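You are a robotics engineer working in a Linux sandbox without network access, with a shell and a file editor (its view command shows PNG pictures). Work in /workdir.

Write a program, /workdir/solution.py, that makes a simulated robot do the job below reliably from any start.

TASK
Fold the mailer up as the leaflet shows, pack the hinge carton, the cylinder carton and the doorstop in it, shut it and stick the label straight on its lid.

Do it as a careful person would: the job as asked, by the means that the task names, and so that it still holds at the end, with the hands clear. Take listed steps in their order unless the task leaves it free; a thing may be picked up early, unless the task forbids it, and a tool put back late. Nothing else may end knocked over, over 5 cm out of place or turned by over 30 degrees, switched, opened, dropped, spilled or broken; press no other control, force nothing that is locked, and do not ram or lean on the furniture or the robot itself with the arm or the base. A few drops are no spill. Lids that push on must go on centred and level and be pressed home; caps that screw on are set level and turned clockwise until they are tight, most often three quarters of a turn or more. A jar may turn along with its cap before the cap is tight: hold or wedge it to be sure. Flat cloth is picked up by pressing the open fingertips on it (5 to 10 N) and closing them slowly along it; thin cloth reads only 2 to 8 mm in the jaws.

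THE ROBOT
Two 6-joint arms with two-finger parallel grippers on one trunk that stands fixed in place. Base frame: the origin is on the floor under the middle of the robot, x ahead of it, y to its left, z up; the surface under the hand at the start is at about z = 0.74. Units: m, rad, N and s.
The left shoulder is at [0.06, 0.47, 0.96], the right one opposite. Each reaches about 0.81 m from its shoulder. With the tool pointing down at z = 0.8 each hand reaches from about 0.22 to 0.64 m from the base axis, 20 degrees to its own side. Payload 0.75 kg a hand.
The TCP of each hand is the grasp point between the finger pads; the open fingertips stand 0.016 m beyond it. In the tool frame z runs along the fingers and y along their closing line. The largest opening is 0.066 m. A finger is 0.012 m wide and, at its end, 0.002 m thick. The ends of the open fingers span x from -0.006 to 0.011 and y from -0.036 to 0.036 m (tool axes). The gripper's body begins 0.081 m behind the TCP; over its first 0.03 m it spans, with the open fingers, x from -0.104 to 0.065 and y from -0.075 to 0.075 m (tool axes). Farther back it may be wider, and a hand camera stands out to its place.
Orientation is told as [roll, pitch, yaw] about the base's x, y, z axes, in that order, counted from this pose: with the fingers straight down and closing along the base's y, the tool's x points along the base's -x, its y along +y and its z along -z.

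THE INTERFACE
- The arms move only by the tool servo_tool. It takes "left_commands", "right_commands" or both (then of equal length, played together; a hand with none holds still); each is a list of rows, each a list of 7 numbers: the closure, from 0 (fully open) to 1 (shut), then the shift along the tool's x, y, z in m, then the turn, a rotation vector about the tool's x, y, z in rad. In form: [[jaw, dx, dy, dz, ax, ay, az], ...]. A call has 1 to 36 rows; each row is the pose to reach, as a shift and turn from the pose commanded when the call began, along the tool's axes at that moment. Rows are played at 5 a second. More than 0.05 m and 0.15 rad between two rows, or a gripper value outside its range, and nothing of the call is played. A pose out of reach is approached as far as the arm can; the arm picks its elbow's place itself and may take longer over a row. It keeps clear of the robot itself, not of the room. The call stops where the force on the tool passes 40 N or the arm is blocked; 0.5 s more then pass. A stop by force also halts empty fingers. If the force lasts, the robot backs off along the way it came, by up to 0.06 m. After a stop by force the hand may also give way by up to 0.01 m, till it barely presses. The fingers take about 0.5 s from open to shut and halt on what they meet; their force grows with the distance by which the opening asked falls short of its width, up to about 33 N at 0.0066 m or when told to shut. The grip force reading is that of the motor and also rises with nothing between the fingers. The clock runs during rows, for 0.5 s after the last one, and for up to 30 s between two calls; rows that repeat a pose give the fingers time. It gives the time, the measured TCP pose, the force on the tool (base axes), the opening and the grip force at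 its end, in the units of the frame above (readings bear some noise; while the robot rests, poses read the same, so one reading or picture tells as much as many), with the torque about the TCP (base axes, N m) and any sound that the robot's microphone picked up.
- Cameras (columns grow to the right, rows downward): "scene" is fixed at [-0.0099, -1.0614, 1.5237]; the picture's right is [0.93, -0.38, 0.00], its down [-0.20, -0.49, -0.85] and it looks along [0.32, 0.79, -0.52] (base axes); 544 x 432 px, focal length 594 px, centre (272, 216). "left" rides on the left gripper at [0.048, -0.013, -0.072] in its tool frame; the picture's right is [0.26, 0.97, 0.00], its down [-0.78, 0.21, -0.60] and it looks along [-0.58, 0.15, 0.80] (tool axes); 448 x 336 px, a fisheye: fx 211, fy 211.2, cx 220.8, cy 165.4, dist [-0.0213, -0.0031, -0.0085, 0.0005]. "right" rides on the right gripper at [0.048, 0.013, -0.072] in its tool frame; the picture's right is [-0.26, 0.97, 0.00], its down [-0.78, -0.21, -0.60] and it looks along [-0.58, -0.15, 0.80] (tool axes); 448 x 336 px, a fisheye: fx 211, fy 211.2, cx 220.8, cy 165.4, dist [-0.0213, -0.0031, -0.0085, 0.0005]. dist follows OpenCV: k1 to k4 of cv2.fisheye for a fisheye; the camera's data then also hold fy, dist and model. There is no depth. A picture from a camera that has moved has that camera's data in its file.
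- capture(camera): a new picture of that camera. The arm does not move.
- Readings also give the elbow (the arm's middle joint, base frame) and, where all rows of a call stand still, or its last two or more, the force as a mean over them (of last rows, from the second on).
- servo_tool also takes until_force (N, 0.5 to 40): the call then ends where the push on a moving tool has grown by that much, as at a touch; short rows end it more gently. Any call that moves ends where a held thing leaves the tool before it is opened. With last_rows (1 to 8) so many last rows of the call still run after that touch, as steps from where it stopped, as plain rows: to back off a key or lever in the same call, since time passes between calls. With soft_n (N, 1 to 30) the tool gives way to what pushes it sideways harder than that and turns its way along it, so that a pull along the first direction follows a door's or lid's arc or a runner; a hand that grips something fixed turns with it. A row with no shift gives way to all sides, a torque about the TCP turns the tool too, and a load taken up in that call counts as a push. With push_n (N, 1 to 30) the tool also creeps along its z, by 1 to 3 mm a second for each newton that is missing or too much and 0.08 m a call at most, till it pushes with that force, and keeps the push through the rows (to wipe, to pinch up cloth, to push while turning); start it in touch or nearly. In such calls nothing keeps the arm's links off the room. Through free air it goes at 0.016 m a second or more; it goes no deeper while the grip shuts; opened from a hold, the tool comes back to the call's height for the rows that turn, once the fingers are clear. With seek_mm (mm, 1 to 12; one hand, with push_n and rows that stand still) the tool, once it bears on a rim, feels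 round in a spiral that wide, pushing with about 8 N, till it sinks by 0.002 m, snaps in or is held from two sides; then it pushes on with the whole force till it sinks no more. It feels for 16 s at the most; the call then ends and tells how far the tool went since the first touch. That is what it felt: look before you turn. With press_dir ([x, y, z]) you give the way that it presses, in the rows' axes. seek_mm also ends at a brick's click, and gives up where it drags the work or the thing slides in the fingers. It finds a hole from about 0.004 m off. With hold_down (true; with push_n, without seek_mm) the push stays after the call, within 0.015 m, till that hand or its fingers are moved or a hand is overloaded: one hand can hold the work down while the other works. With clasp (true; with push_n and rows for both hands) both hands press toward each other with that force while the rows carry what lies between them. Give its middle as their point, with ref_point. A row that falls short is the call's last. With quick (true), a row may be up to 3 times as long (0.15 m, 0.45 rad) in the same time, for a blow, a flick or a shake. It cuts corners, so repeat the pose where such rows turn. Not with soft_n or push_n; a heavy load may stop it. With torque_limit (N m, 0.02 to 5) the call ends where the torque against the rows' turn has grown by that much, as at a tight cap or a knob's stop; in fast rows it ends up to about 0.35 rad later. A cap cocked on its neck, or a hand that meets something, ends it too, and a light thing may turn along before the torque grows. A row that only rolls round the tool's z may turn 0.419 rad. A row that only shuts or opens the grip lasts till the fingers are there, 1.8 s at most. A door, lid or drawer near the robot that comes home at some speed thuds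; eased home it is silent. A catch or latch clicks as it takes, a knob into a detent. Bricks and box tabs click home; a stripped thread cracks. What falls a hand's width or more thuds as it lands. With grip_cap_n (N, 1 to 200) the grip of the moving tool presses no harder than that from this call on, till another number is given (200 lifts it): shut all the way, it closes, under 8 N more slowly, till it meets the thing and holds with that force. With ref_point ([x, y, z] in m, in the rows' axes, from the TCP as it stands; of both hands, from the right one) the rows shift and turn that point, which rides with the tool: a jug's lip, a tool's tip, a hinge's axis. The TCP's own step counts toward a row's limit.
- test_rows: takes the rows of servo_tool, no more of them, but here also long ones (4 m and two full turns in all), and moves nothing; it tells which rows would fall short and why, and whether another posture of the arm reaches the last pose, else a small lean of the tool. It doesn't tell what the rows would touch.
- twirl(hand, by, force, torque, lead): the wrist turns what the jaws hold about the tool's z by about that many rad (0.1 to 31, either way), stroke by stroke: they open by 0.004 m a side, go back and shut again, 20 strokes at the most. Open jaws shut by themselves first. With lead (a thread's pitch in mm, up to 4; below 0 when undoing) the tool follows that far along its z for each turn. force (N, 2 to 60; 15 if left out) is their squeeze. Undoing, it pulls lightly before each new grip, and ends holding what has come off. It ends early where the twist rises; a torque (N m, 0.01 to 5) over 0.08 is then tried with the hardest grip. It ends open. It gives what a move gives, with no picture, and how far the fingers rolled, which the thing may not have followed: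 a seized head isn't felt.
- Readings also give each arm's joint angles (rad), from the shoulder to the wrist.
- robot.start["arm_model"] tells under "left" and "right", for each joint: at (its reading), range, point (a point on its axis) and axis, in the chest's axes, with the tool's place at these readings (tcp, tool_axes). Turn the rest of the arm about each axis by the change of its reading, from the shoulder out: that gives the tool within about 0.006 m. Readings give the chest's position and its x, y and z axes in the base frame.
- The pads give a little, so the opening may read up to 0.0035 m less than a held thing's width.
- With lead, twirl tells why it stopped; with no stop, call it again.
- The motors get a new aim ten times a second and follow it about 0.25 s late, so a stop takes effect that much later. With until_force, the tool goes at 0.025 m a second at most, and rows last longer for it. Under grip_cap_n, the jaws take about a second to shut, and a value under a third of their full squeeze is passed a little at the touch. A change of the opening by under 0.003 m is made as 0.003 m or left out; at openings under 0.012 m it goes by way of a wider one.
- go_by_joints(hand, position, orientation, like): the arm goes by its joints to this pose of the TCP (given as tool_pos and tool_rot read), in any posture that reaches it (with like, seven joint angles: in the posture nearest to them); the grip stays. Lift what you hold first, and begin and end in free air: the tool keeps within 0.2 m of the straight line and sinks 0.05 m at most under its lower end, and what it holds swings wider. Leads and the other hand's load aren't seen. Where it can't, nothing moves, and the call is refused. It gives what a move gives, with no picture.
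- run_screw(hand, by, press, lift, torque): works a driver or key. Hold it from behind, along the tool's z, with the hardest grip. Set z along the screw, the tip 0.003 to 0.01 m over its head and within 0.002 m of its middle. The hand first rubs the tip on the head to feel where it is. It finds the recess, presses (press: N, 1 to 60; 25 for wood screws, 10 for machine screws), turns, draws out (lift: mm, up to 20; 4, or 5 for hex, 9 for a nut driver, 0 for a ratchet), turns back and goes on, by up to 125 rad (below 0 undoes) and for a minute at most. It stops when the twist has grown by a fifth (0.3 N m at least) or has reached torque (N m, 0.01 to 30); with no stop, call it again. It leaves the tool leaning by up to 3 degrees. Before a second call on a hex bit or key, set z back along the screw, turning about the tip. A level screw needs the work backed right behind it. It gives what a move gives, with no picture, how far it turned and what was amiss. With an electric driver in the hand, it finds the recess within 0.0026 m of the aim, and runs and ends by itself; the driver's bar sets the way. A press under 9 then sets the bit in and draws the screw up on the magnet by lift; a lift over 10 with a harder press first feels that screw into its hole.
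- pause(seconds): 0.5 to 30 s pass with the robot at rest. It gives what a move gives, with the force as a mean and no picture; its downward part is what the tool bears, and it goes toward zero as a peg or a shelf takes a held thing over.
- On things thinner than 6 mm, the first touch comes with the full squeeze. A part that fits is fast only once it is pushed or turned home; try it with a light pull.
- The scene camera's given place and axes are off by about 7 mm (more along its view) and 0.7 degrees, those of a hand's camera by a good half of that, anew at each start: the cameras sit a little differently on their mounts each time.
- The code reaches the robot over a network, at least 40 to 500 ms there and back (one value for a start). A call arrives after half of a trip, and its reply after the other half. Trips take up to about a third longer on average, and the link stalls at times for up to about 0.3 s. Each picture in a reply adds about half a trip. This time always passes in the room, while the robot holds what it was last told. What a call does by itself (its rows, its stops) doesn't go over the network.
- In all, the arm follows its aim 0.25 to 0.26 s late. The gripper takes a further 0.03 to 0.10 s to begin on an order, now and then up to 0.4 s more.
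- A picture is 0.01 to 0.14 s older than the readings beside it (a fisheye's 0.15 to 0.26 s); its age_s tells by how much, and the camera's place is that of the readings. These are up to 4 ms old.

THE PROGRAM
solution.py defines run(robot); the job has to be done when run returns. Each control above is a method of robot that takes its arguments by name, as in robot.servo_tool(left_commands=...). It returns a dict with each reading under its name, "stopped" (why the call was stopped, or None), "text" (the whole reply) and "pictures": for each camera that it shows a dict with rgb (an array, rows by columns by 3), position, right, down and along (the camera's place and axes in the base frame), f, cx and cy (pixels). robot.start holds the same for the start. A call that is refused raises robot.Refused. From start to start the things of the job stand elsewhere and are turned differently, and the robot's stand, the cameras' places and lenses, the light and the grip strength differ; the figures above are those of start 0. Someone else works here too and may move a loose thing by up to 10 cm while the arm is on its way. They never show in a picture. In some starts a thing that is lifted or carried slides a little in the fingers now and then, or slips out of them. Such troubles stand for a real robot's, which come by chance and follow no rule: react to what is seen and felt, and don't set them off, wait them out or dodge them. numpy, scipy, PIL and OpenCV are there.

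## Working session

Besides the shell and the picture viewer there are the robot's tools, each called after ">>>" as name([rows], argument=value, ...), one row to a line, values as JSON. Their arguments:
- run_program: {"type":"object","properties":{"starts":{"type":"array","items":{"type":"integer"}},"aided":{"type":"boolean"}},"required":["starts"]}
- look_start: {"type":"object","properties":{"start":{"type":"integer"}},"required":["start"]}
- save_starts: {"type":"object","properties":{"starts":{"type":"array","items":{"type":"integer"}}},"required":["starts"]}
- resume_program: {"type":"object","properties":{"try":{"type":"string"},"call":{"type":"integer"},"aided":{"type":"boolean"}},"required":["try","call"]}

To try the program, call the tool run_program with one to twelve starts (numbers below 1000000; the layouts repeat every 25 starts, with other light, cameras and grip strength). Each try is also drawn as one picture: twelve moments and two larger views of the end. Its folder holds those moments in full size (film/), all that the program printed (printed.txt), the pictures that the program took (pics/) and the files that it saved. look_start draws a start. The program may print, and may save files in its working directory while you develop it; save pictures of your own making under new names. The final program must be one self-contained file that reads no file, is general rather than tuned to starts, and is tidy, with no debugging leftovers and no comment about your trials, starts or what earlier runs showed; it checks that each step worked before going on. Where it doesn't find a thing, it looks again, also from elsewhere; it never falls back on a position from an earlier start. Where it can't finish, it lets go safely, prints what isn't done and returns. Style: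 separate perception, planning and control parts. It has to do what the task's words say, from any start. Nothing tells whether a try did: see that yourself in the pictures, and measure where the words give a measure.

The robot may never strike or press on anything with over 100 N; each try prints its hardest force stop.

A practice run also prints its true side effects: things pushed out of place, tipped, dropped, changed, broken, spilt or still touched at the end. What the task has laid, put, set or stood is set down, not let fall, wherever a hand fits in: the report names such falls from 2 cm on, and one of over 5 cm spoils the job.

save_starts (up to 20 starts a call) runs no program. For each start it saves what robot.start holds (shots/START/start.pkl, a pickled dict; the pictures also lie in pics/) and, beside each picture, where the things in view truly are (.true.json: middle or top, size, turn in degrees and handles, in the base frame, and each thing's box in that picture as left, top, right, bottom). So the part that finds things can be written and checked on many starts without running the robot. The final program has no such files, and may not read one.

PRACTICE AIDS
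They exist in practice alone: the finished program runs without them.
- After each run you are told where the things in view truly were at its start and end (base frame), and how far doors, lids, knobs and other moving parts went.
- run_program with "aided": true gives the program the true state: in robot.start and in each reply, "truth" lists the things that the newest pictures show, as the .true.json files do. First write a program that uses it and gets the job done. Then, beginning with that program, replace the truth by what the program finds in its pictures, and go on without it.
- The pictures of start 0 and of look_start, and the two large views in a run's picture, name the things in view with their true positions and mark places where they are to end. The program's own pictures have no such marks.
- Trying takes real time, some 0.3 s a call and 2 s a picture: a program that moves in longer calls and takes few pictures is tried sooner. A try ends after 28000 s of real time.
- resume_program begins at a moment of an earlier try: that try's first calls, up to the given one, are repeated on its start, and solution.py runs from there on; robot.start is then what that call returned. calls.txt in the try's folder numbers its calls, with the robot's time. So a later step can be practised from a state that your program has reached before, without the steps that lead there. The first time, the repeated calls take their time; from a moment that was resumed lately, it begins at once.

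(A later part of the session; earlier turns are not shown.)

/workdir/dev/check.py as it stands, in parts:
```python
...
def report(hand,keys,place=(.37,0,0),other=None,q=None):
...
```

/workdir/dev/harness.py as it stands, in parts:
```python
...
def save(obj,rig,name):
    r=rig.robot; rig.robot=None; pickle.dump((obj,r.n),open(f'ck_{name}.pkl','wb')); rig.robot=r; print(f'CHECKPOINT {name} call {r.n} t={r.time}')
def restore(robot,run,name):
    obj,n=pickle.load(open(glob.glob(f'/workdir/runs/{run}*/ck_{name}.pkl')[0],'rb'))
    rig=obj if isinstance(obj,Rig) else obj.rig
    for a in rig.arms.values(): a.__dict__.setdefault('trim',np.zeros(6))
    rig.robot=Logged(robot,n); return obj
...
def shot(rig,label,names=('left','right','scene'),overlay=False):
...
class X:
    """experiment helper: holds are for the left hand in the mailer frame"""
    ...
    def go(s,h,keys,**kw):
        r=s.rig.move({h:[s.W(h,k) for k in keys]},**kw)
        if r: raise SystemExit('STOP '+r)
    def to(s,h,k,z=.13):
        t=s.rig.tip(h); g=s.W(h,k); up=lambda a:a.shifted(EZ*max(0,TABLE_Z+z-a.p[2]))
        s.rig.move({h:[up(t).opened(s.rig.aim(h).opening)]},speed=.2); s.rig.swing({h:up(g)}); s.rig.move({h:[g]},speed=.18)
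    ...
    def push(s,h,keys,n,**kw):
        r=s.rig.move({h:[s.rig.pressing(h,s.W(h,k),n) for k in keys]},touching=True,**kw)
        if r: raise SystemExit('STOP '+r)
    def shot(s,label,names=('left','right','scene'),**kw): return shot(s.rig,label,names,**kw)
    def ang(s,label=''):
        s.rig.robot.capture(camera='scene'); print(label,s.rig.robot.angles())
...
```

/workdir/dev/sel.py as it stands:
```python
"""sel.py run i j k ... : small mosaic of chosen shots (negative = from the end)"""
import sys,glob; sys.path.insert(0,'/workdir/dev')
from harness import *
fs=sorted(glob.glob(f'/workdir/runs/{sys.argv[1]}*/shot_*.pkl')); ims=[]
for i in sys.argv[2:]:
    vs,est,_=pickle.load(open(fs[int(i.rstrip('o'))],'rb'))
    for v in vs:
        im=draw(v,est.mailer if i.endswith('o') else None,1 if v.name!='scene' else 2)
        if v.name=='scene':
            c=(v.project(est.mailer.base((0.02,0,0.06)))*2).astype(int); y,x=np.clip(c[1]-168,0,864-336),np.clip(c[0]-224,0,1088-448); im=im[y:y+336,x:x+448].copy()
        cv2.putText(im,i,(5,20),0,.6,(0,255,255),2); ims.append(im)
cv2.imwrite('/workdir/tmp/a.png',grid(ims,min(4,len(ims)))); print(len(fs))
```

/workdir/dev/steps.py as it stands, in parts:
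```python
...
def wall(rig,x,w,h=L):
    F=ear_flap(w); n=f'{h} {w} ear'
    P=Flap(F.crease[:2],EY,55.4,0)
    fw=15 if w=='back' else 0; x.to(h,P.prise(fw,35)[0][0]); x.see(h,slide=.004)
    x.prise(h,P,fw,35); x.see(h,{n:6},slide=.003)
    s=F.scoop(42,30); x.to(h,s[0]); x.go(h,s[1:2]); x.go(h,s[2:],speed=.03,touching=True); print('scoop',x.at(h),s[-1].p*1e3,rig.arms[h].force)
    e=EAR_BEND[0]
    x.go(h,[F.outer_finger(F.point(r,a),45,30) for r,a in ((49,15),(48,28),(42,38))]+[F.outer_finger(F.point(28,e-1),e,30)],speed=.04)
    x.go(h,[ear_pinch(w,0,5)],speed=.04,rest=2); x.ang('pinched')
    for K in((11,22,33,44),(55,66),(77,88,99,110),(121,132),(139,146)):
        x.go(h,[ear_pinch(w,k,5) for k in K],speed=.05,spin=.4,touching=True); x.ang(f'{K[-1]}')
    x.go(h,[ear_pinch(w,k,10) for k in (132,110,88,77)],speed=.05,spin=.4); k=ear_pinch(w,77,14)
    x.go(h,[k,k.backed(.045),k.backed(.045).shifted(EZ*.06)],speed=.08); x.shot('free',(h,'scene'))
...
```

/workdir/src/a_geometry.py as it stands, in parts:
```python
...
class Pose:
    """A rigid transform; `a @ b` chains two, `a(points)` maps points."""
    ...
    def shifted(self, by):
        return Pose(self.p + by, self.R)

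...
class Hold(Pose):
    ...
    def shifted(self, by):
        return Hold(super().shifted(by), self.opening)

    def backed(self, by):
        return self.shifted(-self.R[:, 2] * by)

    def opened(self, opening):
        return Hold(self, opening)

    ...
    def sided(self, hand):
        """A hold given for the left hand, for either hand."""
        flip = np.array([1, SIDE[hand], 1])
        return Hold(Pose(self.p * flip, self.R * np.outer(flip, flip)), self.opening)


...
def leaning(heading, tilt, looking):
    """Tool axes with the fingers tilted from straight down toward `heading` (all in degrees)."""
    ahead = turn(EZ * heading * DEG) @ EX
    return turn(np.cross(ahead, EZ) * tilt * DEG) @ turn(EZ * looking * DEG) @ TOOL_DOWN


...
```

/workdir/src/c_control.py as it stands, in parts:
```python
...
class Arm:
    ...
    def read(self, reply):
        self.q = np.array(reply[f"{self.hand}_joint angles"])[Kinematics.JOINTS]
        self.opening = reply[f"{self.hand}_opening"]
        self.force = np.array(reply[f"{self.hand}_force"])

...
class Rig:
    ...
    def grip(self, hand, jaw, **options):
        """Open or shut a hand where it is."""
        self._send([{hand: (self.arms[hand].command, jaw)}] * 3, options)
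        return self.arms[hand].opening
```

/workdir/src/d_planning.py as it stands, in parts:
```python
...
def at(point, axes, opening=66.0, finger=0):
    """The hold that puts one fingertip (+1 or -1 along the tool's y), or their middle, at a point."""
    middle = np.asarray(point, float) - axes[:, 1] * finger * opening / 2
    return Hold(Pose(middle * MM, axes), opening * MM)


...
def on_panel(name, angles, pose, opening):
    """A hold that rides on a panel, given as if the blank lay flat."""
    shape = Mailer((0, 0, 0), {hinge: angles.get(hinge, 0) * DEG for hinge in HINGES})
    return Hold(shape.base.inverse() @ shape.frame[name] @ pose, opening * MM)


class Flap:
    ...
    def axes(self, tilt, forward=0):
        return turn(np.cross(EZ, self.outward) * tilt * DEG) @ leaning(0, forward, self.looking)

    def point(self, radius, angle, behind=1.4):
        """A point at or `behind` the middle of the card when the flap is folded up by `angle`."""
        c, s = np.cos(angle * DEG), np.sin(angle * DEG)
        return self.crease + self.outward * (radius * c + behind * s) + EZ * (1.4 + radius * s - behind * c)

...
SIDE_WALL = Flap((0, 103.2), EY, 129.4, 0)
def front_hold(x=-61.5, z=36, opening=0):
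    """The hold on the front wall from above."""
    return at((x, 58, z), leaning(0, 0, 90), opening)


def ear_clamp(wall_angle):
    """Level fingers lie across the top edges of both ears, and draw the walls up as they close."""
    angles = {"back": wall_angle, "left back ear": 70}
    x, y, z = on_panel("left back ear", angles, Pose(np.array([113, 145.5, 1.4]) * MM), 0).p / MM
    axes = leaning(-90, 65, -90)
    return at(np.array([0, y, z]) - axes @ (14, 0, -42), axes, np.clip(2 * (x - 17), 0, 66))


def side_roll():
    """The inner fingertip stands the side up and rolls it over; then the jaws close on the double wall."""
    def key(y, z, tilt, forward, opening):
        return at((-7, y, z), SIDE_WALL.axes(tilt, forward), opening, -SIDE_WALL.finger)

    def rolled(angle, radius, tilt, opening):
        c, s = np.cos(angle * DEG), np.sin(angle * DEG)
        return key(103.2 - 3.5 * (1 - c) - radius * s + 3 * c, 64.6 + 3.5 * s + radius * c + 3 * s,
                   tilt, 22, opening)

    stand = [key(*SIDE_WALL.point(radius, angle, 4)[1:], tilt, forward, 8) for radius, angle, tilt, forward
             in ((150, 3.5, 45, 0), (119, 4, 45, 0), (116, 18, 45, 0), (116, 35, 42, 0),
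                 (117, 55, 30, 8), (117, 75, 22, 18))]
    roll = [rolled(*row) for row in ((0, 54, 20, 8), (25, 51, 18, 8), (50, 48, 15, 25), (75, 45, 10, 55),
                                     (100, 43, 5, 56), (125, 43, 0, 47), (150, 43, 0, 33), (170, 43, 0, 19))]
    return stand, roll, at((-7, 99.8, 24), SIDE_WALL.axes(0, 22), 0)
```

>>> resume_program(try="036_start21", call=197, aided=true)

```text
start 21: the program ran to its end; ended at 313 s after 20 calls; force stops 0; side effects: order box left inner is still touched; picture: runs/039_start21/film.png
truly, at the start (base frame, m): mailer middle [0.353, -0.014, 0.741], turned -85.0 degrees; hinge carton middle [0.369, 0.321, 0.749], turned 62.0 degrees; mailer inside top [0.357, -0.014, 0.743], turned -85.0 degrees; cylinder carton middle [0.471, 0.327, 0.75], turned -37.0 degrees; doorstop middle [0.607, 0.208, 0.75], turned -28.0 degrees; label middle [0.446, -0.392, 0.815], turned -84.0 degrees; mailer right outer wall middle [0.365, -0.149, 0.741], turned to 0.0 degrees (shut 90.0, open 0.0); mailer right front ear middle [0.272, -0.149, 0.741], turned to -0.0 degrees (shut 90.0, open 0.0); mailer right wall top middle [0.368, -0.184, 0.741], turned to 0.0 degrees (shut 90.0, open 0.0); mailer front wall middle [0.26, -0.023, 0.741], turned to 0.0 degrees (shut 90.0, open 0.0); mailer right back ear middle [0.455, -0.133, 0.741], turned to 0.0 degrees (shut 90.0, open 0.0); mailer right inner wall middle [0.371, -0.218, 0.741], turned to 0.0 degrees (shut 90.0, open 0.0); mailer back wall middle [0.445, -0.006, 0.741], turned to -0.0 degrees (shut 90.0, open 0.0); mailer left outer wall middle [0.341, 0.12, 0.741], turned to 0.0 degrees (shut 90.0, open 0.0); mailer left front ear middle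 [0.25, 0.104, 0.741], turned to -0.0 degrees (shut 90.0, open 0.0); mailer right lid wing middle [0.547, -0.113, 0.741], turned to 0.0 degrees (shut 90.0, open 0.0)
truly, at the end (base frame, m): mailer middle [0.37, 0.005, 0.742], turned -90.0 degrees; hinge carton middle [0.369, 0.321, 0.749], turned 62.0 degrees; cylinder carton middle [0.471, 0.327, 0.75], turned -37.0 degrees; doorstop middle [0.607, 0.208, 0.75], turned -28.0 degrees; label middle [0.446, -0.392, 0.815], turned -84.0 degrees; mailer left inner wall middle [0.368, 0.209, 0.741], turned to 0.1 degrees (shut 90.0, open 0.0); mailer right wall top middle [0.37, -0.118, 0.805], turned to 6.8 degrees (shut 90.0, open 0.0); mailer right outer wall middle [0.37, -0.108, 0.772], turned to 72.9 degrees (shut 90.0, open 0.0); mailer left wall top middle [0.368, 0.174, 0.741], turned to -0.1 degrees (shut 90.0, open 0.0); mailer right inner wall middle [0.37, -0.118, 0.839], turned to 10.3 degrees (shut 90.0, open 0.0); mailer right front ear middle [0.307, -0.098, 0.782], turned to 85.8 degrees (shut 90.0, open 0.0); mailer left outer wall middle [0.369, 0.14, 0.742], turned to -0.0 degrees (shut 90.0, open 0.0); mailer right back ear middle [0.442, -0.098, 0.781], turned to 84.0 degrees (shut 90.0, open 0.0); mailer left front ear middle [0.304, 0.113, 0.781], turned to 70.3 degrees (shut 90.0, open 0.0); mailer left back ear middle [0.442, 0.116, 0.779], turned to 66.1 degrees (shut 90.0, open 0.0); mailer front wall middle [0.286, 0.004, 0.763], turned to 44.7 degrees (shut 90.0, open 0.0)
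truly, parts that move: mailer right outer wall turns from 90 (shut) to 0 (open) degrees: 0 at the start, 0 to 133 on the way, 72.9 at the end; mailer right front ear turns from 90 (shut) to 0 (open) degrees: -0 at the start, -0 to 156.3 on the way, 85.8 at the end; mailer right wall top turns from 90 (shut) to 0 (open) degrees: 0 at the start, -1 to 10.8 on the way, 6.8 at the end; mailer front wall turns from 90 (shut) to 0 (open) degrees: 0 at the start, 0 to 44.7 on the way, 44.7 at the end; mailer right back ear turns from 90 (shut) to 0 (open) degrees: 0 at the start, 0 to 154.5 on the way, 84 at the end; mailer right inner wall turns from 90 (shut) to 0 (open) degrees: 0 at the start, 0 to 12 on the way, 10.3 at the end; mailer back wall turns from 90 (shut) to 0 (open) degrees: -0 at the start, -0 to -0 on the way, -0 at the end; mailer left outer wall turns from 90 (shut) to 0 (open) degrees: 0 at the start, 0 to 9.2 on the way, -0 at the end
start | mailer [0.37, 0.005, 0.742] 0.0 t0 Rinner=11 Rtop=8 Router=73 Rfront ear=86 Rback ear=84 Lfront ear=70 Lback ear=66 | l:[  6.2 212.8   3.9] Fz15 o65.9 r:[  -0.6 -102.9  170.3] Fz-6 o0.0
out mailer [0.37, 0.005, 0.742] 0.0 t0 Rinner=10 Rtop=7 Router=62 Rfront ear=86 Lfront ear=70 Rback ear=84 Lback ear=66
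rel mailer [0.37, 0.005, 0.742] 0.0 t0 Rinner=10 Rtop=7 Lfront ear=70 Lback ear=66 Rfront ear=86 Router=62 Rback ear=84
in mailer [0.37, 0.005, 0.742] 0.0 t0 Rtop=7 Router=114 Rinner=10 Rfront ear=135 Rback ear=123 front=45 Lfront ear=70
rel mailer [0.37, 0.005, 0.742] 0.0 t0 Rtop=7 Router=73 Rinner=10 Rfront ear=86 Rback ear=84 Lfront ear=70 Lback ear=66
in mailer [0.37, 0.005, 0.742] 0.0 t0 Rtop=7 Router=115 Rinner=10 Rfront ear=136 Rback ear=124 front=44 Lfront ear=70
held mailer [0.37, 0.005, 0.742] 0.0 t0 Rtop=7 Router=119 Rinner=10 Rfront ear=141 Rback ear=132 front=41 Lfront ear=70
rel mailer [0.37, 0.005, 0.742] 0.0 t0 Rtop=7 Router=73 Rinner=10 Rfront ear=86 Rback ear=84 Lfront ear=70 Lback ear=66
later | mailer [0.37, 0.005, 0.742] 0.0 t0 Rtop=7 Router=73 Rinner=10 Rfront ear=86 Rback ear=84 Lfront ear=70 Lback ear=66 front=45 | l:[  6.2 212.8   3.9] Fz14 o65.9 r:[  -1.3 -141.7   41.3] Fz-4 o0.0
```

```bash
cd /workdir
python - <<'E'
s=open('src/d_planning.py').read()
j=s.index('def ear_clamp')
s=s[:j]+'''def side_lift():
    """One finger goes under the side's raised edge and stands the side up."""
    def key(radius, angle, tilt, forward):
        return at(SIDE_WALL.point(radius, angle, 2) - EX * 10, SIDE_WALL.axes(tilt, forward), 50, SIDE_WALL.finger)

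    under = [key(150, 25, 38, 0), key(146, 5.5, 38, 0), key(114, 7, 38, 0)]
    rise = [key(113, *row) for row in ((18, 38, 0), (32, 38, 0), (46, 35, 3), (60, 28, 10), (74, 22, 18), (88, 20, 22))]
    away = [key(113, 65, 24, 15), key(113, 45, 30, 8), key(160, 40, 30, 8)]
    return under, rise, away


'''+s[j:]
s=s.replace("""((150, 3.5, 45, 0), (119, 4, 45, 0), (116, 18, 45, 0), (116, 35, 42, 0),
                 (117, 55, 30, 8), (117, 75, 22, 18))""","""((160, 32, 42, 0), (122, 30, 42, 0), (120, 45, 40, 2), (118, 60, 30, 10), (117, 75, 22, 18))""")
open('src/d_planning.py','w').write(s)
E
grep -n "160, 32" src/d_planning.py
cat > solution.py <<'E'
import sys; sys.path.insert(0,'/workdir/dev')
from steps import *
def run(robot):
    rig=restore(robot,'035','ears'); x=X(rig)
    x.to(L,front_hold(-80,90,66)); x.go(L,[front_hold(-80,36,66)]); x.go(L,[front_hold(-66,36,8)],speed=.06); rig.grip(L,SHUT,grip_cap_n=20)
    u,r,a=side_lift(); x.go(L,[front_hold(z=84)],speed=.06); x.to(R,u[0],.15); x.go(R,u[1:],speed=.06); x.shot('under',(R,'scene'))
    x.go(R,r[:1]); x.push(L,[front_hold()],3,speed=.05)
    x.go(R,r[1:],speed=.08); x.shot('up',(R,'scene')); x.go(R,a,speed=.12); x.shot('free',(R,'scene')); save(rig,rig,'lifted')
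    s,r,e=side_roll(); x.go(R,s[:1]); x.go(R,s[1:]+r[:1],speed=.08); x.shot('stand',(R,'scene'))
    for k in (r[1:3],r[3:5],r[5:6],r[6:7],r[7:8]): x.go(R,k,speed=.04,touching=True,grip_cap_n=15,rest=1); x.shot('roll',(R,'scene'))
    x.go(R,[e],speed=.04,touching=True,rest=4); x.shot('shut',(R,'scene')); save(rig,rig,'squeezed')
    k=e.opened(.03); x.go(R,[k,k.backed(.1)],grip_cap_n=200); x.shot('free',(R,'scene'))
E
```

```text
141:             in ((160, 32, 42, 0), (122, 30, 42, 0), (120, 45, 40, 2), (118, 60, 30, 10), (117, 75, 22, 18))]
```

>>> resume_program(try="035_start21", call=157, aided=true)

```text
start 21: the program crashed; ended at 253 s after 37 calls; force stops 1, the hardest at 51 N; side effects: order box front is still touched; order box right roll is still touched; order box right inner is still touched; picture: runs/040_start21/film.png
truly, at the start (base frame, m): mailer middle [0.353, -0.014, 0.741], turned -85.0 degrees; hinge carton middle [0.369, 0.321, 0.749], turned 62.0 degrees; mailer inside top [0.357, -0.014, 0.743], turned -85.0 degrees; cylinder carton middle [0.471, 0.327, 0.75], turned -37.0 degrees; doorstop middle [0.607, 0.208, 0.75], turned -28.0 degrees; label middle [0.446, -0.392, 0.815], turned -84.0 degrees; mailer right outer wall middle [0.365, -0.149, 0.741], turned to 0.0 degrees (shut 90.0, open 0.0); mailer right front ear middle [0.272, -0.149, 0.741], turned to -0.0 degrees (shut 90.0, open 0.0); mailer right wall top middle [0.368, -0.184, 0.741], turned to 0.0 degrees (shut 90.0, open 0.0); mailer front wall middle [0.26, -0.023, 0.741], turned to 0.0 degrees (shut 90.0, open 0.0); mailer right back ear middle [0.455, -0.133, 0.741], turned to 0.0 degrees (shut 90.0, open 0.0); mailer right inner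 wall middle [0.371, -0.218, 0.741], turned to 0.0 degrees (shut 90.0, open 0.0); mailer back wall middle [0.445, -0.006, 0.741], turned to -0.0 degrees (shut 90.0, open 0.0); mailer left outer wall middle [0.341, 0.12, 0.741], turned to 0.0 degrees (shut 90.0, open 0.0); mailer left front ear middle [0.25, 0.104, 0.741], turned to -0.0 degrees (shut 90.0, open 0.0); mailer right lid wing middle [0.547, -0.113, 0.741], turned to 0.0 degrees (shut 90.0, open 0.0)
truly, at the end (base frame, m): mailer middle [0.365, 0.006, 0.742], turned -90.0 degrees; hinge carton middle [0.369, 0.321, 0.749], turned 62.0 degrees; mailer inside top [0.369, 0.006, 0.743], turned -90.0 degrees; cylinder carton middle [0.471, 0.327, 0.75], turned -37.0 degrees; doorstop middle [0.607, 0.208, 0.75], turned -28.0 degrees; label middle [0.446, -0.392, 0.815], turned -84.0 degrees; mailer right inner wall middle [0.365, -0.063, 0.811], turned to 62.5 degrees (shut 90.0, open 0.0); mailer right wall top middle [0.366, -0.096, 0.808], turned to 27.8 degrees (shut 90.0, open 0.0); mailer left front ear middle [0.329, 0.115, 0.772], turned to 70.4 degrees (shut 90.0, open 0.0); mailer right outer wall middle [0.366, -0.097, 0.773], turned to 89.5 degrees (shut 90.0, open 0.0); mailer right front ear middle [0.331, -0.094, 0.772], turned to 89.5 degrees (shut 90.0, open 0.0); mailer front wall middle [0.303, 0.006, 0.773], turned to 88.5 degrees (shut 90.0, open 0.0); mailer right back ear middle [0.419, -0.089, 0.781], turned to 98.8 degrees (shut 90.0, open 0.0); mailer left outer wall middle [0.365, 0.141, 0.742], turned to 0.2 degrees (shut 90.0, open 0.0); mailer left back ear middle [0.42, 0.117, 0.78], turned to 66.2 degrees (shut 90.0, open 0.0); mailer back wall middle [0.443, 0.006, 0.769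], turned to 59.7 degrees (shut 90.0, open 0.0)
truly, parts that move: mailer right outer wall turns from 90 (shut) to 0 (open) degrees: 0 at the start, 0 to 91.2 on the way, 89.5 at the end; mailer right front ear turns from 90 (shut) to 0 (open) degrees: -0 at the start, -0 to 116.9 on the way, 89.5 at the end; mailer right wall top turns from 90 (shut) to 0 (open) degrees: 0 at the start, -0.1 to 31 on the way, 27.8 at the end; mailer front wall turns from 90 (shut) to 0 (open) degrees: 0 at the start, 0 to 88.5 on the way, 88.5 at the end; mailer right back ear turns from 90 (shut) to 0 (open) degrees: 0 at the start, 0 to 99.7 on the way, 98.8 at the end; mailer right inner wall turns from 90 (shut) to 0 (open) degrees: 0 at the start, 0 to 70.5 on the way, 62.5 at the end; mailer back wall turns from 90 (shut) to 0 (open) degrees: -0 at the start, -0 to 59.7 on the way, 59.7 at the end; mailer left outer wall turns from 90 (shut) to 0 (open) degrees: 0 at the start, 0 to 0.3 on the way, 0.2 at the end
  [162] stopped in row 5 (left hand): the held thing left the tool; the commanded pose is now the measured one
under | mailer [0.356, 0.005, 0.763] 0.0 t20 Router=2 Lback ear=66 Rfront ear=71 Lfront ear=70 Rback ear=64 front=70 | l:[-61.   57.4  84.2] Fz-4 o2.1 r:[ -10.9 -198.    27.4] Fz3 o49.0
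up | mailer [0.363, 0.004, 0.742] -1.0 t0 Rinner=8 Lfront ear=70 front=88 Rtop=11 Rfront ear=88 Router=78 Rback ear=82 Lback ear=66 | l:[-59.4  56.   40.3] Fz14 o2.3 r:[ -9.8 -87.  123.7] Fz1 o49.0
free | mailer [0.363, 0.004, 0.742] -1.0 t0 Lfront ear=70 front=88 Rinner=1 Rtop=4 Lback ear=66 Router=35 Rfront ear=83 Rback ear=64 | l:[-58.8  56.8  39.8] Fz14 o2.1 r:[  -9.8 -203.   114.4] Fz-4 o49.0
CHECKPOINT lifted call 179 t=240.3
stand | mailer [0.363, 0.004, 0.742] -1.0 t0 Rinner=7 Lfront ear=70 front=88 Rtop=10 Router=81 Rfront ear=89 Rback ear=84 Lback ear=66 | l:[-58.8  56.8  39.8] Fz14 o2.1 r:[  -5.4 -110.6  118.7] Fz0 o7.4
roll | mailer [0.363, 0.004, 0.741] -1.0 t0 Rinner=14 Rtop=31 Lfront ear=70 front=88 Router=90 Rfront ear=90 Rback ear=96 Lback ear=66 | l:[-58.7  56.6  39.8] Fz13 o2.1 r:[ -5.9 -78.7 100.9] Fz4 o24.9
roll | mailer [0.363, 0.004, 0.741] -1.0 t0 Rinner=63 Rtop=22 Lfront ear=70 Router=91 Rfront ear=107 front=88 Rback ear=99 Lback ear=66 | l:[-58.7  56.6  39.8] Fz13 o2.1 r:[ -6.  -77.1  74.5] Fz14 o54.9
roll | mailer [0.363, 0.004, 0.741] -1.0 t0 Rinner=70 Rtop=19 Lfront ear=70 Router=91 Rfront ear=117 front=88 Rback ear=100 Lback ear=66 back=59 | l:[-58.7  56.6  39.8] Fz13 o2.1 r:[ -5.5 -73.8  72.3] Fz27 o47.1
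  [193] stopped in row 3 (right hand): the force on the tool passed its limit at 51 N (the readings are from after the stop); the commanded pose is now the measured one
STOP stopped in row 3 (right hand): the force on the tool passed its limit at 51 N (the readings are from after the stop); the commanded pose is now the measured one
```

```bash
cd /workdir && python dev/sel.py 040 0 1 3 4 5 6
```

```text
7
```

View /workdir/tmp/a.png

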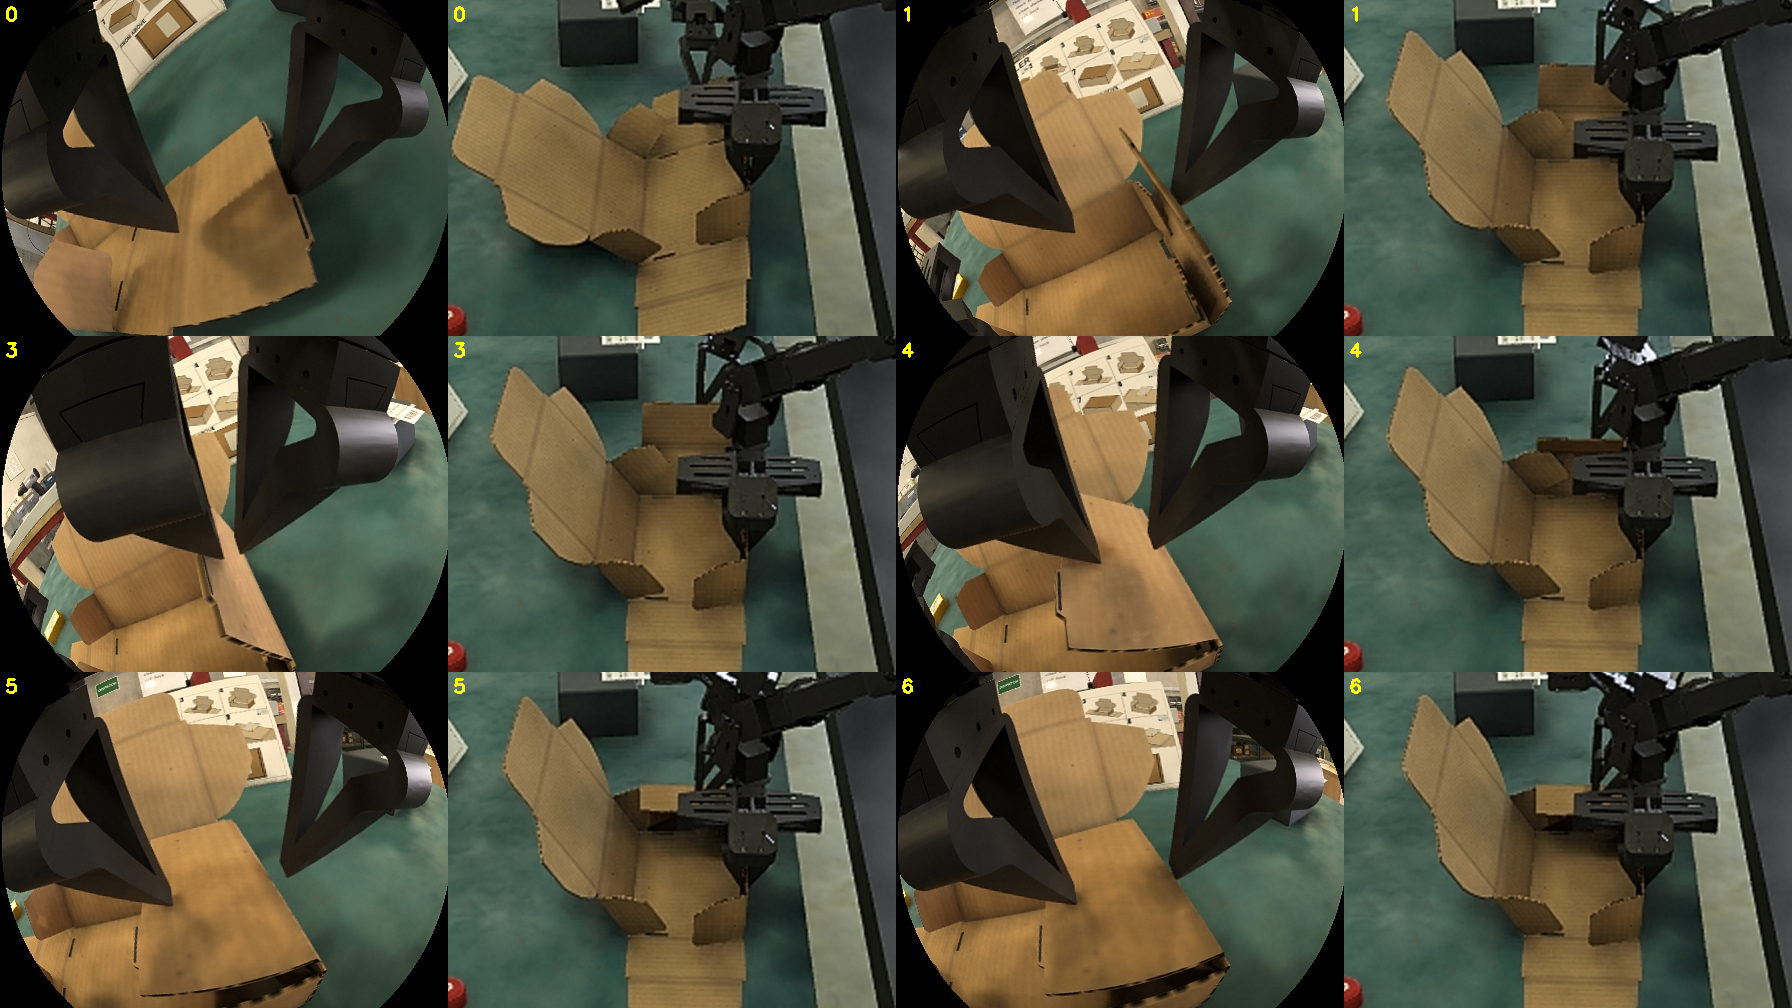

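```bash
cd /workdir
python - <<'E'
s=open('src/d_planning.py').read()
i=s.index('def ear_clamp'); j=s.index('def side_roll')
s=s[:i]+'''def ear_clamp(wall_angle, ear_angle=68):
    """Level fingers bear on the back ear's corner and draw its wall up, till they lie across both ears."""
    angles = {"back": wall_angle, "left back ear": ear_angle}
    x, y, z = on_panel("left back ear", angles, Pose(np.array([107.4, 155.4, 1.4]) * MM), 0).p / MM
    axes = leaning(-90, 75, -90)
    bearing = np.array([x - 8, y, z + 9 * np.tan(max(wall_angle - 60, 0) * DEG)])
    return at(bearing - axes @ (13, 0, -38), axes, 4)


'''+s[j:]
open('src/d_planning.py','w').write(s)
E
cat > tmp/t.py <<'E'
import sys; sys.path.insert(0,'/workdir/dev')
from check import *
A={'front':91,'back':54,**{f'{h} {w} ear':68 for h in HANDS for w in('front','back')}}
print('clamp'); report('left',[(ear_clamp(t),{**A,'back':t}) for t in(54,58,64,72,80,88,92)],(.36,0,0),other=front_hold().sided('right'))
E
python tmp/t.py | cut -c1-170
cat > solution.py <<'E'
import sys; sys.path.insert(0,'/workdir/dev')
from steps import *
def run(robot):
    rig=restore(robot,'040','lifted'); x=X(rig)
    x.go(L,[front_hold(-70,40,30),front_hold(-80,45,66),front_hold(-80,130,66)],speed=.1,grip_cap_n=200)
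    x.to(L,ear_clamp(56).shifted(EZ*.05+EY*.03),.15)
    x.to(R,front_hold(-80,90,66),.15); x.go(R,[front_hold(-80,36,66)]); x.go(R,[front_hold(-66,36,8)],speed=.06); rig.grip(R,SHUT,grip_cap_n=20); x.push(R,[front_hold()],2,speed=.03)
    x.go(L,[ear_clamp(56).shifted(EZ*.015)]); x.shot('over',(L,'scene')); save(rig,rig,'over')
    for A in ((56,),(62,68),(74,),(80,),(86,),(92,)):
        x.push(L,[ear_clamp(a) for a in A],7,speed=.03,rest=1); x.shot(f'{A[-1]}',(L,'scene')); print('   want',ear_clamp(A[-1]).p*1e3,rig.arms[L].force)
    x.go(R,[front_hold(-62,40,30),front_hold(-64,45,50),front_hold(-64,130,50)],speed=.1,grip_cap_n=200); x.shot('let go',(L,R,'scene')); save(rig,rig,'clamped')
E
```

```text
clamp
[38.9 80.7 71.4]       o 4 z 34/ 34 st 148 q3 1.92 q4 1.9 q5 1.12 q6 -2.7 oth77 Lback ear:f+-3 Lback ear:f-+4
[34.3 80.7 70.3]       o 4 z 32/ 32 st 143 q3 1.93 q4 1.9 q5 1.12 q6 -2.7 oth77 Lback ear:f+-3 Lback ear:f-+5
[27.5 80.7 68.5]       o 4 z 31/ 31 st 136 q3 1.96 q4 1.9 q5 1.12 q6 -2.7 oth77 Lback ear:f+-3 Lback ear:f-+6
[18.8 80.7 65.6]       o 4 z 28/ 28 st 128 q3 1.99 q4 2.0 q5 1.13 q6 -2.7 oth77 Lback ear:f+-3 Lback ear:f-+7 Lwing:body+6
[10.9 80.7 61.5]       o 4 z 24/ 24 st 120 q3 2.01 q4 2.0 q5 1.13 q6 -2.8 oth77 Lfront ear:f-+7 Lback ear:f+-3 Lwing:body+5
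[ 3.8 80.7 56.6]       o 4 z 19/ 19 st 113 q3 2.03 q4 2.0 q5 1.14 q6 -2.8 oth77 Lfront ear:f-+1 Lback ear:f+-2 Lwing:body+5
[ 0.6 80.7 53.8]       o 4 z 16/ 16 st 110 q3 2.04 q4 2.0 q5 1.14 q6 -2.8 oth77 Lfront ear:f--2 Lback ear:f+-2 Lwing:body+5
```

>>> resume_program(try="040_start21", call=179, aided=true)

```text
start 21: the program ran to its end; ended at 278 s after 37 calls; force stops 0; side effects: order box left front ear is still touched; order box left back ear is still touched; picture: runs/041_start21/film.png
truly, at the start (base frame, m): mailer middle [0.353, -0.014, 0.741], turned -85.0 degrees; hinge carton middle [0.369, 0.321, 0.749], turned 62.0 degrees; mailer inside top [0.357, -0.014, 0.743], turned -85.0 degrees; cylinder carton middle [0.471, 0.327, 0.75], turned -37.0 degrees; doorstop middle [0.607, 0.208, 0.75], turned -28.0 degrees; label middle [0.446, -0.392, 0.815], turned -84.0 degrees; mailer right outer wall middle [0.365, -0.149, 0.741], turned to 0.0 degrees (shut 90.0, open 0.0); mailer right front ear middle [0.272, -0.149, 0.741], turned to -0.0 degrees (shut 90.0, open 0.0); mailer right wall top middle [0.368, -0.184, 0.741], turned to 0.0 degrees (shut 90.0, open 0.0); mailer front wall middle [0.26, -0.023, 0.741], turned to 0.0 degrees (shut 90.0, open 0.0); mailer right back ear middle [0.455, -0.133, 0.741], turned to 0.0 degrees (shut 90.0, open 0.0); mailer right inner wall middle [0.371, -0.218, 0.741], turned to 0.0 degrees (shut 90.0, open 0.0); mailer back wall middle [0.445, -0.006, 0.741], turned to -0.0 degrees (shut 90.0, open 0.0); mailer left outer wall middle [0.341, 0.12, 0.741], turned to 0.0 degrees (shut 90.0, open 0.0); mailer left front ear middle [0.25, 0.104, 0.741], turned to -0.0 degrees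 (shut 90.0, open 0.0); mailer right lid wing middle [0.547, -0.113, 0.741], turned to 0.0 degrees (shut 90.0, open 0.0)
truly, at the end (base frame, m): mailer middle [0.359, 0.004, 0.742], turned -91.0 degrees; hinge carton middle [0.369, 0.321, 0.749], turned 62.0 degrees; mailer inside top [0.363, 0.003, 0.743], turned -91.0 degrees; cylinder carton middle [0.471, 0.327, 0.75], turned -37.0 degrees; doorstop middle [0.607, 0.208, 0.75], turned -28.0 degrees; label middle [0.446, -0.392, 0.815], turned -84.0 degrees; mailer left back ear middle [0.4, 0.113, 0.774], turned to 68.6 degrees (shut 90.0, open 0.0); mailer left front ear middle [0.323, 0.113, 0.774], turned to 70.5 degrees (shut 90.0, open 0.0); mailer left outer wall middle [0.362, 0.138, 0.742], turned to 0.0 degrees (shut 90.0, open 0.0); mailer left lid wing middle [0.432, 0.118, 0.865], turned to 1.1 degrees (shut 90.0, open 0.0); mailer left wall top middle [0.363, 0.173, 0.742], turned to -0.1 degrees (shut 90.0, open 0.0); mailer back wall middle [0.423, 0.002, 0.773], turned to 85.7 degrees (shut 90.0, open 0.0); mailer front wall middle [0.295, 0.005, 0.773], turned to 84.5 degrees (shut 90.0, open 0.0); mailer right front ear middle [0.319, -0.104, 0.774], turned to 71.4 degrees (shut 90.0, open 0.0); mailer lid middle [0.43, 0.002, 0.864], turned to -0.2 degrees (shut 90.0, open 0.0); mailer left inner wall middle [0.363, 0.208, 0.742], turned to 0.1 degrees (shut 90.0, open 0.0)
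truly, parts that move: mailer right outer wall turns from 90 (shut) to 0 (open) degrees: 0 at the start, 0 to 78 on the way, 14.4 at the end; mailer right front ear turns from 90 (shut) to 0 (open) degrees: -0 at the start, -0 to 88.4 on the way, 71.4 at the end; mailer right wall top turns from 90 (shut) to 0 (open) degrees: 0 at the start, -0.1 to 10.6 on the way, 3.4 at the end; mailer front wall turns from 90 (shut) to 0 (open) degrees: 0 at the start, 0 to 89.2 on the way, 84.5 at the end; mailer right back ear turns from 90 (shut) to 0 (open) degrees: 0 at the start, 0 to 81.8 on the way, 62.8 at the end; mailer right inner wall turns from 90 (shut) to 0 (open) degrees: 0 at the start, 0 to 7.5 on the way, 1.3 at the end; mailer back wall turns from 90 (shut) to 0 (open) degrees: -0 at the start, -0 to 85.7 on the way, 85.7 at the end; mailer left outer wall turns from 90 (shut) to 0 (open) degrees: 0 at the start, 0 to 0.3 on the way, 0 at the end
over | mailer [0.359, 0.004, 0.741] -1.0 t0 Lfront ear=70 front=88 Rinner=1 Rtop=3 Lback ear=66 Router=22 Rfront ear=78 Rback ear=64 Lwing=1 back=54 | l:[37.9 80.2 87.8] Fz5 o3.4 r:[-64.  -56.1  38.9] Fz8 o2.3
CHECKPOINT over call 194 t=266.1
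56 | mailer [0.359, 0.004, 0.741] -1.0 t0 Lback ear=67 Rfront ear=79 front=88 Lfront ear=70 Router=22 Lwing=1 back=52 Rtop=3 | l:[37.6 78.1 70. ] Fz10 o3.2 r:[-63.2 -56.7  38.4] Fz8 o2.3
   want [36.6 80.7 70.9] [-7.4  4.4  9.8]
68 | mailer [0.359, 0.004, 0.741] -1.0 t0 Lback ear=66 Rfront ear=79 front=88 Lfront ear=70 Lwing=1 Router=22 back=62 Rtop=3 | l:[27.4 78.6 68. ] Fz1 o3.2 r:[-62.8 -56.1  39. ] Fz10 o2.1
   want [23.1 80.7 67.2] [ 5.3 -1.1  0.7]
74 | mailer [0.359, 0.004, 0.741] -1.0 t0 Lback ear=68 Rfront ear=79 front=89 Lfront ear=70 Lwing=1 Router=21 back=68 Rtop=3 | l:[20.2 78.2 65.9] Fz0 o3.4 r:[-62.8 -56.1  39. ] Fz12 o2.1
   want [16.8 80.7 64.6] [ 3.9 -1.   0.3]
80 | mailer [0.359, 0.004, 0.741] -1.0 t0 Lback ear=67 Rfront ear=79 Lfront ear=70 front=89 Lwing=1 Router=21 back=72 Rback ear=64 | l:[15.3 77.8 64.5] Fz4 o3.4 r:[-62.8 -56.1  39. ] Fz10 o2.1
   want [10.9 80.7 61.5] [ 4.2 -0.4  4.1]
86 | mailer [0.359, 0.004, 0.741] -1.0 t0 Lback ear=68 Rfront ear=79 Lfront ear=70 front=89 Lwing=1 Router=21 back=80 Rback ear=64 | l:[ 7.7 77.5 60.4] Fz7 o3.0 r:[-62.8 -56.1  39. ] Fz8 o2.1
   want [ 5.5 80.7 57.9] [0.3 0.2 7.3]
92 | mailer [0.359, 0.004, 0.741] -1.0 t0 Lback ear=69 Lfront ear=70 Rfront ear=76 front=89 Lwing=1 Router=14 Rback ear=63 back=85 | l:[ 1.8 76.5 56.3] Fz10 o2.9 r:[-62.  -55.6  39.5] Fz7 o2.1
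   want [ 0.6 80.7 53.8] [-0.3  0.6 10.5]
let go | mailer [0.359, 0.004, 0.742] -1.0 t0 Lback ear=69 Lfront ear=70 Lwing=1 back=86 front=84 Rfront ear=71 | l:[ 1.8 76.7 56.5] Fz10 o2.9 r:[-63.4 -58.5 128.3] Fz-6 o49.8
CHECKPOINT clamped call 216 t=277.5
```

```bash
cd /workdir
cat > solution.py <<'E'
import sys; sys.path.insert(0,'/workdir/dev')
from steps import *
def run(robot):
    rig=restore(robot,'041','clamped'); x=X(rig)
    s,r,e=side_roll(); K=lambda r,a:at(SIDE_WALL.point(r,a,4)-EX*7,SIDE_WALL.axes(40,0),8,-SIDE_WALL.finger)
    x.to(R,K(146,30),.17); x.go(R,[K(144,9),K(123,9)],speed=.06); x.go(R,[K(122,20)],speed=.06); x.ang('20')
    x.go(R,s[1:]+r[:1],speed=.08); x.shot('stand',(R,'scene'))
    for k in (r[1:3],r[3:4],r[4:5],r[5:6],r[6:7],r[7:8]): x.go(R,k,speed=.04,touching=True,grip_cap_n=15,rest=1); x.shot('roll',(R,'scene'))
    x.go(R,[e],speed=.04,touching=True,rest=4); x.shot('shut',(R,'scene')); save(rig,rig,'squeezed')
    k=e.opened(.03); x.go(R,[k,k.backed(.1)],grip_cap_n=200); x.shot('free',(R,'scene'))
    x.go(L,[ear_clamp(92).shifted(EZ*.03),ear_clamp(92).shifted(EZ*.07+EY*.05)]); x.shot('free',(L,R,'scene')); save(rig,rig,'rolled')
E
```

```text
(no output)
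```

>>> resume_program(try="041_start21", call=216, aided=true)

```text
start 21: the program crashed; ended at 301 s after 23 calls; force stops 1, the hardest at 49 N; side effects: order box right inner is still touched; order box left front ear is still touched; order box left back ear is still touched; picture: runs/042_start21/film.png
truly, at the start (base frame, m): mailer middle [0.353, -0.014, 0.741], turned -85.0 degrees; hinge carton middle [0.369, 0.321, 0.749], turned 62.0 degrees; mailer inside top [0.357, -0.014, 0.743], turned -85.0 degrees; cylinder carton middle [0.471, 0.327, 0.75], turned -37.0 degrees; doorstop middle [0.607, 0.208, 0.75], turned -28.0 degrees; label middle [0.446, -0.392, 0.815], turned -84.0 degrees; mailer right outer wall middle [0.365, -0.149, 0.741], turned to 0.0 degrees (shut 90.0, open 0.0); mailer right front ear middle [0.272, -0.149, 0.741], turned to -0.0 degrees (shut 90.0, open 0.0); mailer right wall top middle [0.368, -0.184, 0.741], turned to 0.0 degrees (shut 90.0, open 0.0); mailer front wall middle [0.26, -0.023, 0.741], turned to 0.0 degrees (shut 90.0, open 0.0); mailer right back ear middle [0.455, -0.133, 0.741], turned to 0.0 degrees (shut 90.0, open 0.0); mailer right inner wall middle [0.371, -0.218, 0.741], turned to 0.0 degrees (shut 90.0, open 0.0); mailer back wall middle [0.445, -0.006, 0.741], turned to -0.0 degrees (shut 90.0, open 0.0); mailer left outer wall middle [0.341, 0.12, 0.741], turned to 0.0 degrees (shut 90.0, open 0.0); mailer left front ear middle [0.25, 0.104, 0.741], turned to -0.0 degrees (shut 90.0, open 0.0); mailer right lid wing middle [0.547, -0.113, 0.741], turned to 0.0 degrees (shut 90.0, open 0.0)
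truly, at the end (base frame, m): mailer middle [0.361, 0.004, 0.741], turned -91.0 degrees; hinge carton middle [0.369, 0.321, 0.749], turned 62.0 degrees; mailer inside top [0.364, 0.004, 0.743], turned -91.0 degrees; cylinder carton middle [0.471, 0.327, 0.75], turned -37.0 degrees; doorstop middle [0.607, 0.208, 0.75], turned -28.0 degrees; label middle [0.446, -0.392, 0.815], turned -84.0 degrees; mailer right inner wall middle [0.358, -0.114, 0.796], turned to 8.0 degrees (shut 90.0, open 0.0); mailer left back ear middle [0.402, 0.115, 0.774], turned to 64.6 degrees (shut 90.0, open 0.0); mailer left front ear middle [0.322, 0.116, 0.775], turned to 64.6 degrees (shut 90.0, open 0.0); mailer right front ear middle [0.32, -0.09, 0.775], turned to 101.2 degrees (shut 90.0, open 0.0); mailer right back ear middle [0.396, -0.092, 0.774], turned to 99.6 degrees (shut 90.0, open 0.0); mailer left outer wall middle [0.363, 0.139, 0.742], turned to 0.6 degrees (shut 90.0, open 0.0); mailer right outer wall middle [0.358, -0.124, 0.761], turned to 38.5 degrees (shut 90.0, open 0.0); mailer right wall top middle [0.358, -0.146, 0.783], turned to 110.7 degrees (shut 90.0, open 0.0); mailer left lid wing middle [0.434, 0.118, 0.865], turned to 1.1 degrees (shut 90.0, open 0.0); mailer right lid wing middle [0.43, -0.113, 0.865], turned to 0.6 degrees (shut 90.0, open 0.0)
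truly, parts that move: mailer right outer wall turns from 90 (shut) to 0 (open) degrees: 0 at the start, 0 to 44.5 on the way, 38.5 at the end; mailer right front ear turns from 90 (shut) to 0 (open) degrees: -0 at the start, -0 to 102.6 on the way, 101.2 at the end; mailer right wall top turns from 90 (shut) to 0 (open) degrees: 0 at the start, 0 to 110.7 on the way, 110.7 at the end; mailer front wall turns from 90 (shut) to 0 (open) degrees: 0 at the start, 0 to 89.2 on the way, 84.1 at the end; mailer right back ear turns from 90 (shut) to 0 (open) degrees: 0 at the start, 0 to 101.3 on the way, 99.6 at the end; mailer right inner wall turns from 90 (shut) to 0 (open) degrees: 0 at the start, 0 to 10.9 on the way, 8 at the end; mailer back wall turns from 90 (shut) to 0 (open) degrees: -0 at the start, -0 to 86 on the way, 85.4 at the end; mailer left outer wall turns from 90 (shut) to 0 (open) degrees: 0 at the start, 0 to 10.5 on the way, 0.6 at the end
20 mailer [0.36, 0.003, 0.746] -1.0 t2 Lback ear=70 Lfront ear=71 Louter=2 Lwing=1 back=85 front=84 Rfront ear=71 Rinner=3 Rtop=6 Router=15
stand | mailer [0.359, 0.005, 0.76] -2.0 t10 Rinner=11 Lback ear=77 Lfront ear=76 Rtop=94 Rfront ear=71 Louter=10 Router=23 Rback ear=66 | l:[ 4.1 78.9 57.3] Fz12 o3.0 r:[  -6.8 -112.2  116.5] Fz1 o9.3
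roll | mailer [0.359, 0.003, 0.744] -2.0 t1 Rinner=6 Lback ear=66 Lfront ear=66 Louter=1 Rfront ear=78 Rtop=91 Rback ear=81 Router=44 Lwing=1 | l:[ 3.1 78.3 57.2] Fz11 o3.2 r:[ -6.4 -80.   98.9] Fz1 o24.7
roll | mailer [0.359, 0.003, 0.741] -2.0 t0 Lback ear=64 Rinner=7 Lfront ear=65 Rfront ear=72 Louter=1 Rback ear=77 Rtop=101 Router=32 Lwing=1 | l:[ 3.  78.3 56.8] Fz10 o2.9 r:[ -6.5 -83.7  80.4] Fz2 o54.7
roll | mailer [0.359, 0.003, 0.741] -2.0 t0 Lback ear=64 Rinner=8 Lfront ear=65 Rfront ear=75 Rback ear=75 Louter=1 Router=28 Rtop=110 Lwing=1 | l:[ 3.8 79.  56.8] Fz12 o3.0 r:[ -5.5 -81.8  69.5] Fz10 o55.3
roll | mailer [0.359, 0.003, 0.741] -2.0 t0 Rinner=8 Lback ear=64 Lfront ear=65 Rfront ear=97 Rback ear=92 Louter=1 Router=38 Rtop=110 Lwing=1 | l:[ 3.  78.3 56.8] Fz9 o2.9 r:[ -5.5 -73.8  67.9] Fz22 o47.7
  [238] stopped in row 3 (right hand): the force on the tool passed its limit at 49 N (the readings are from after the stop); the commanded pose is now the measured one
STOP stopped in row 3 (right hand): the force on the tool passed its limit at 49 N (the readings are from after the stop); the commanded pose is now the measured one
```

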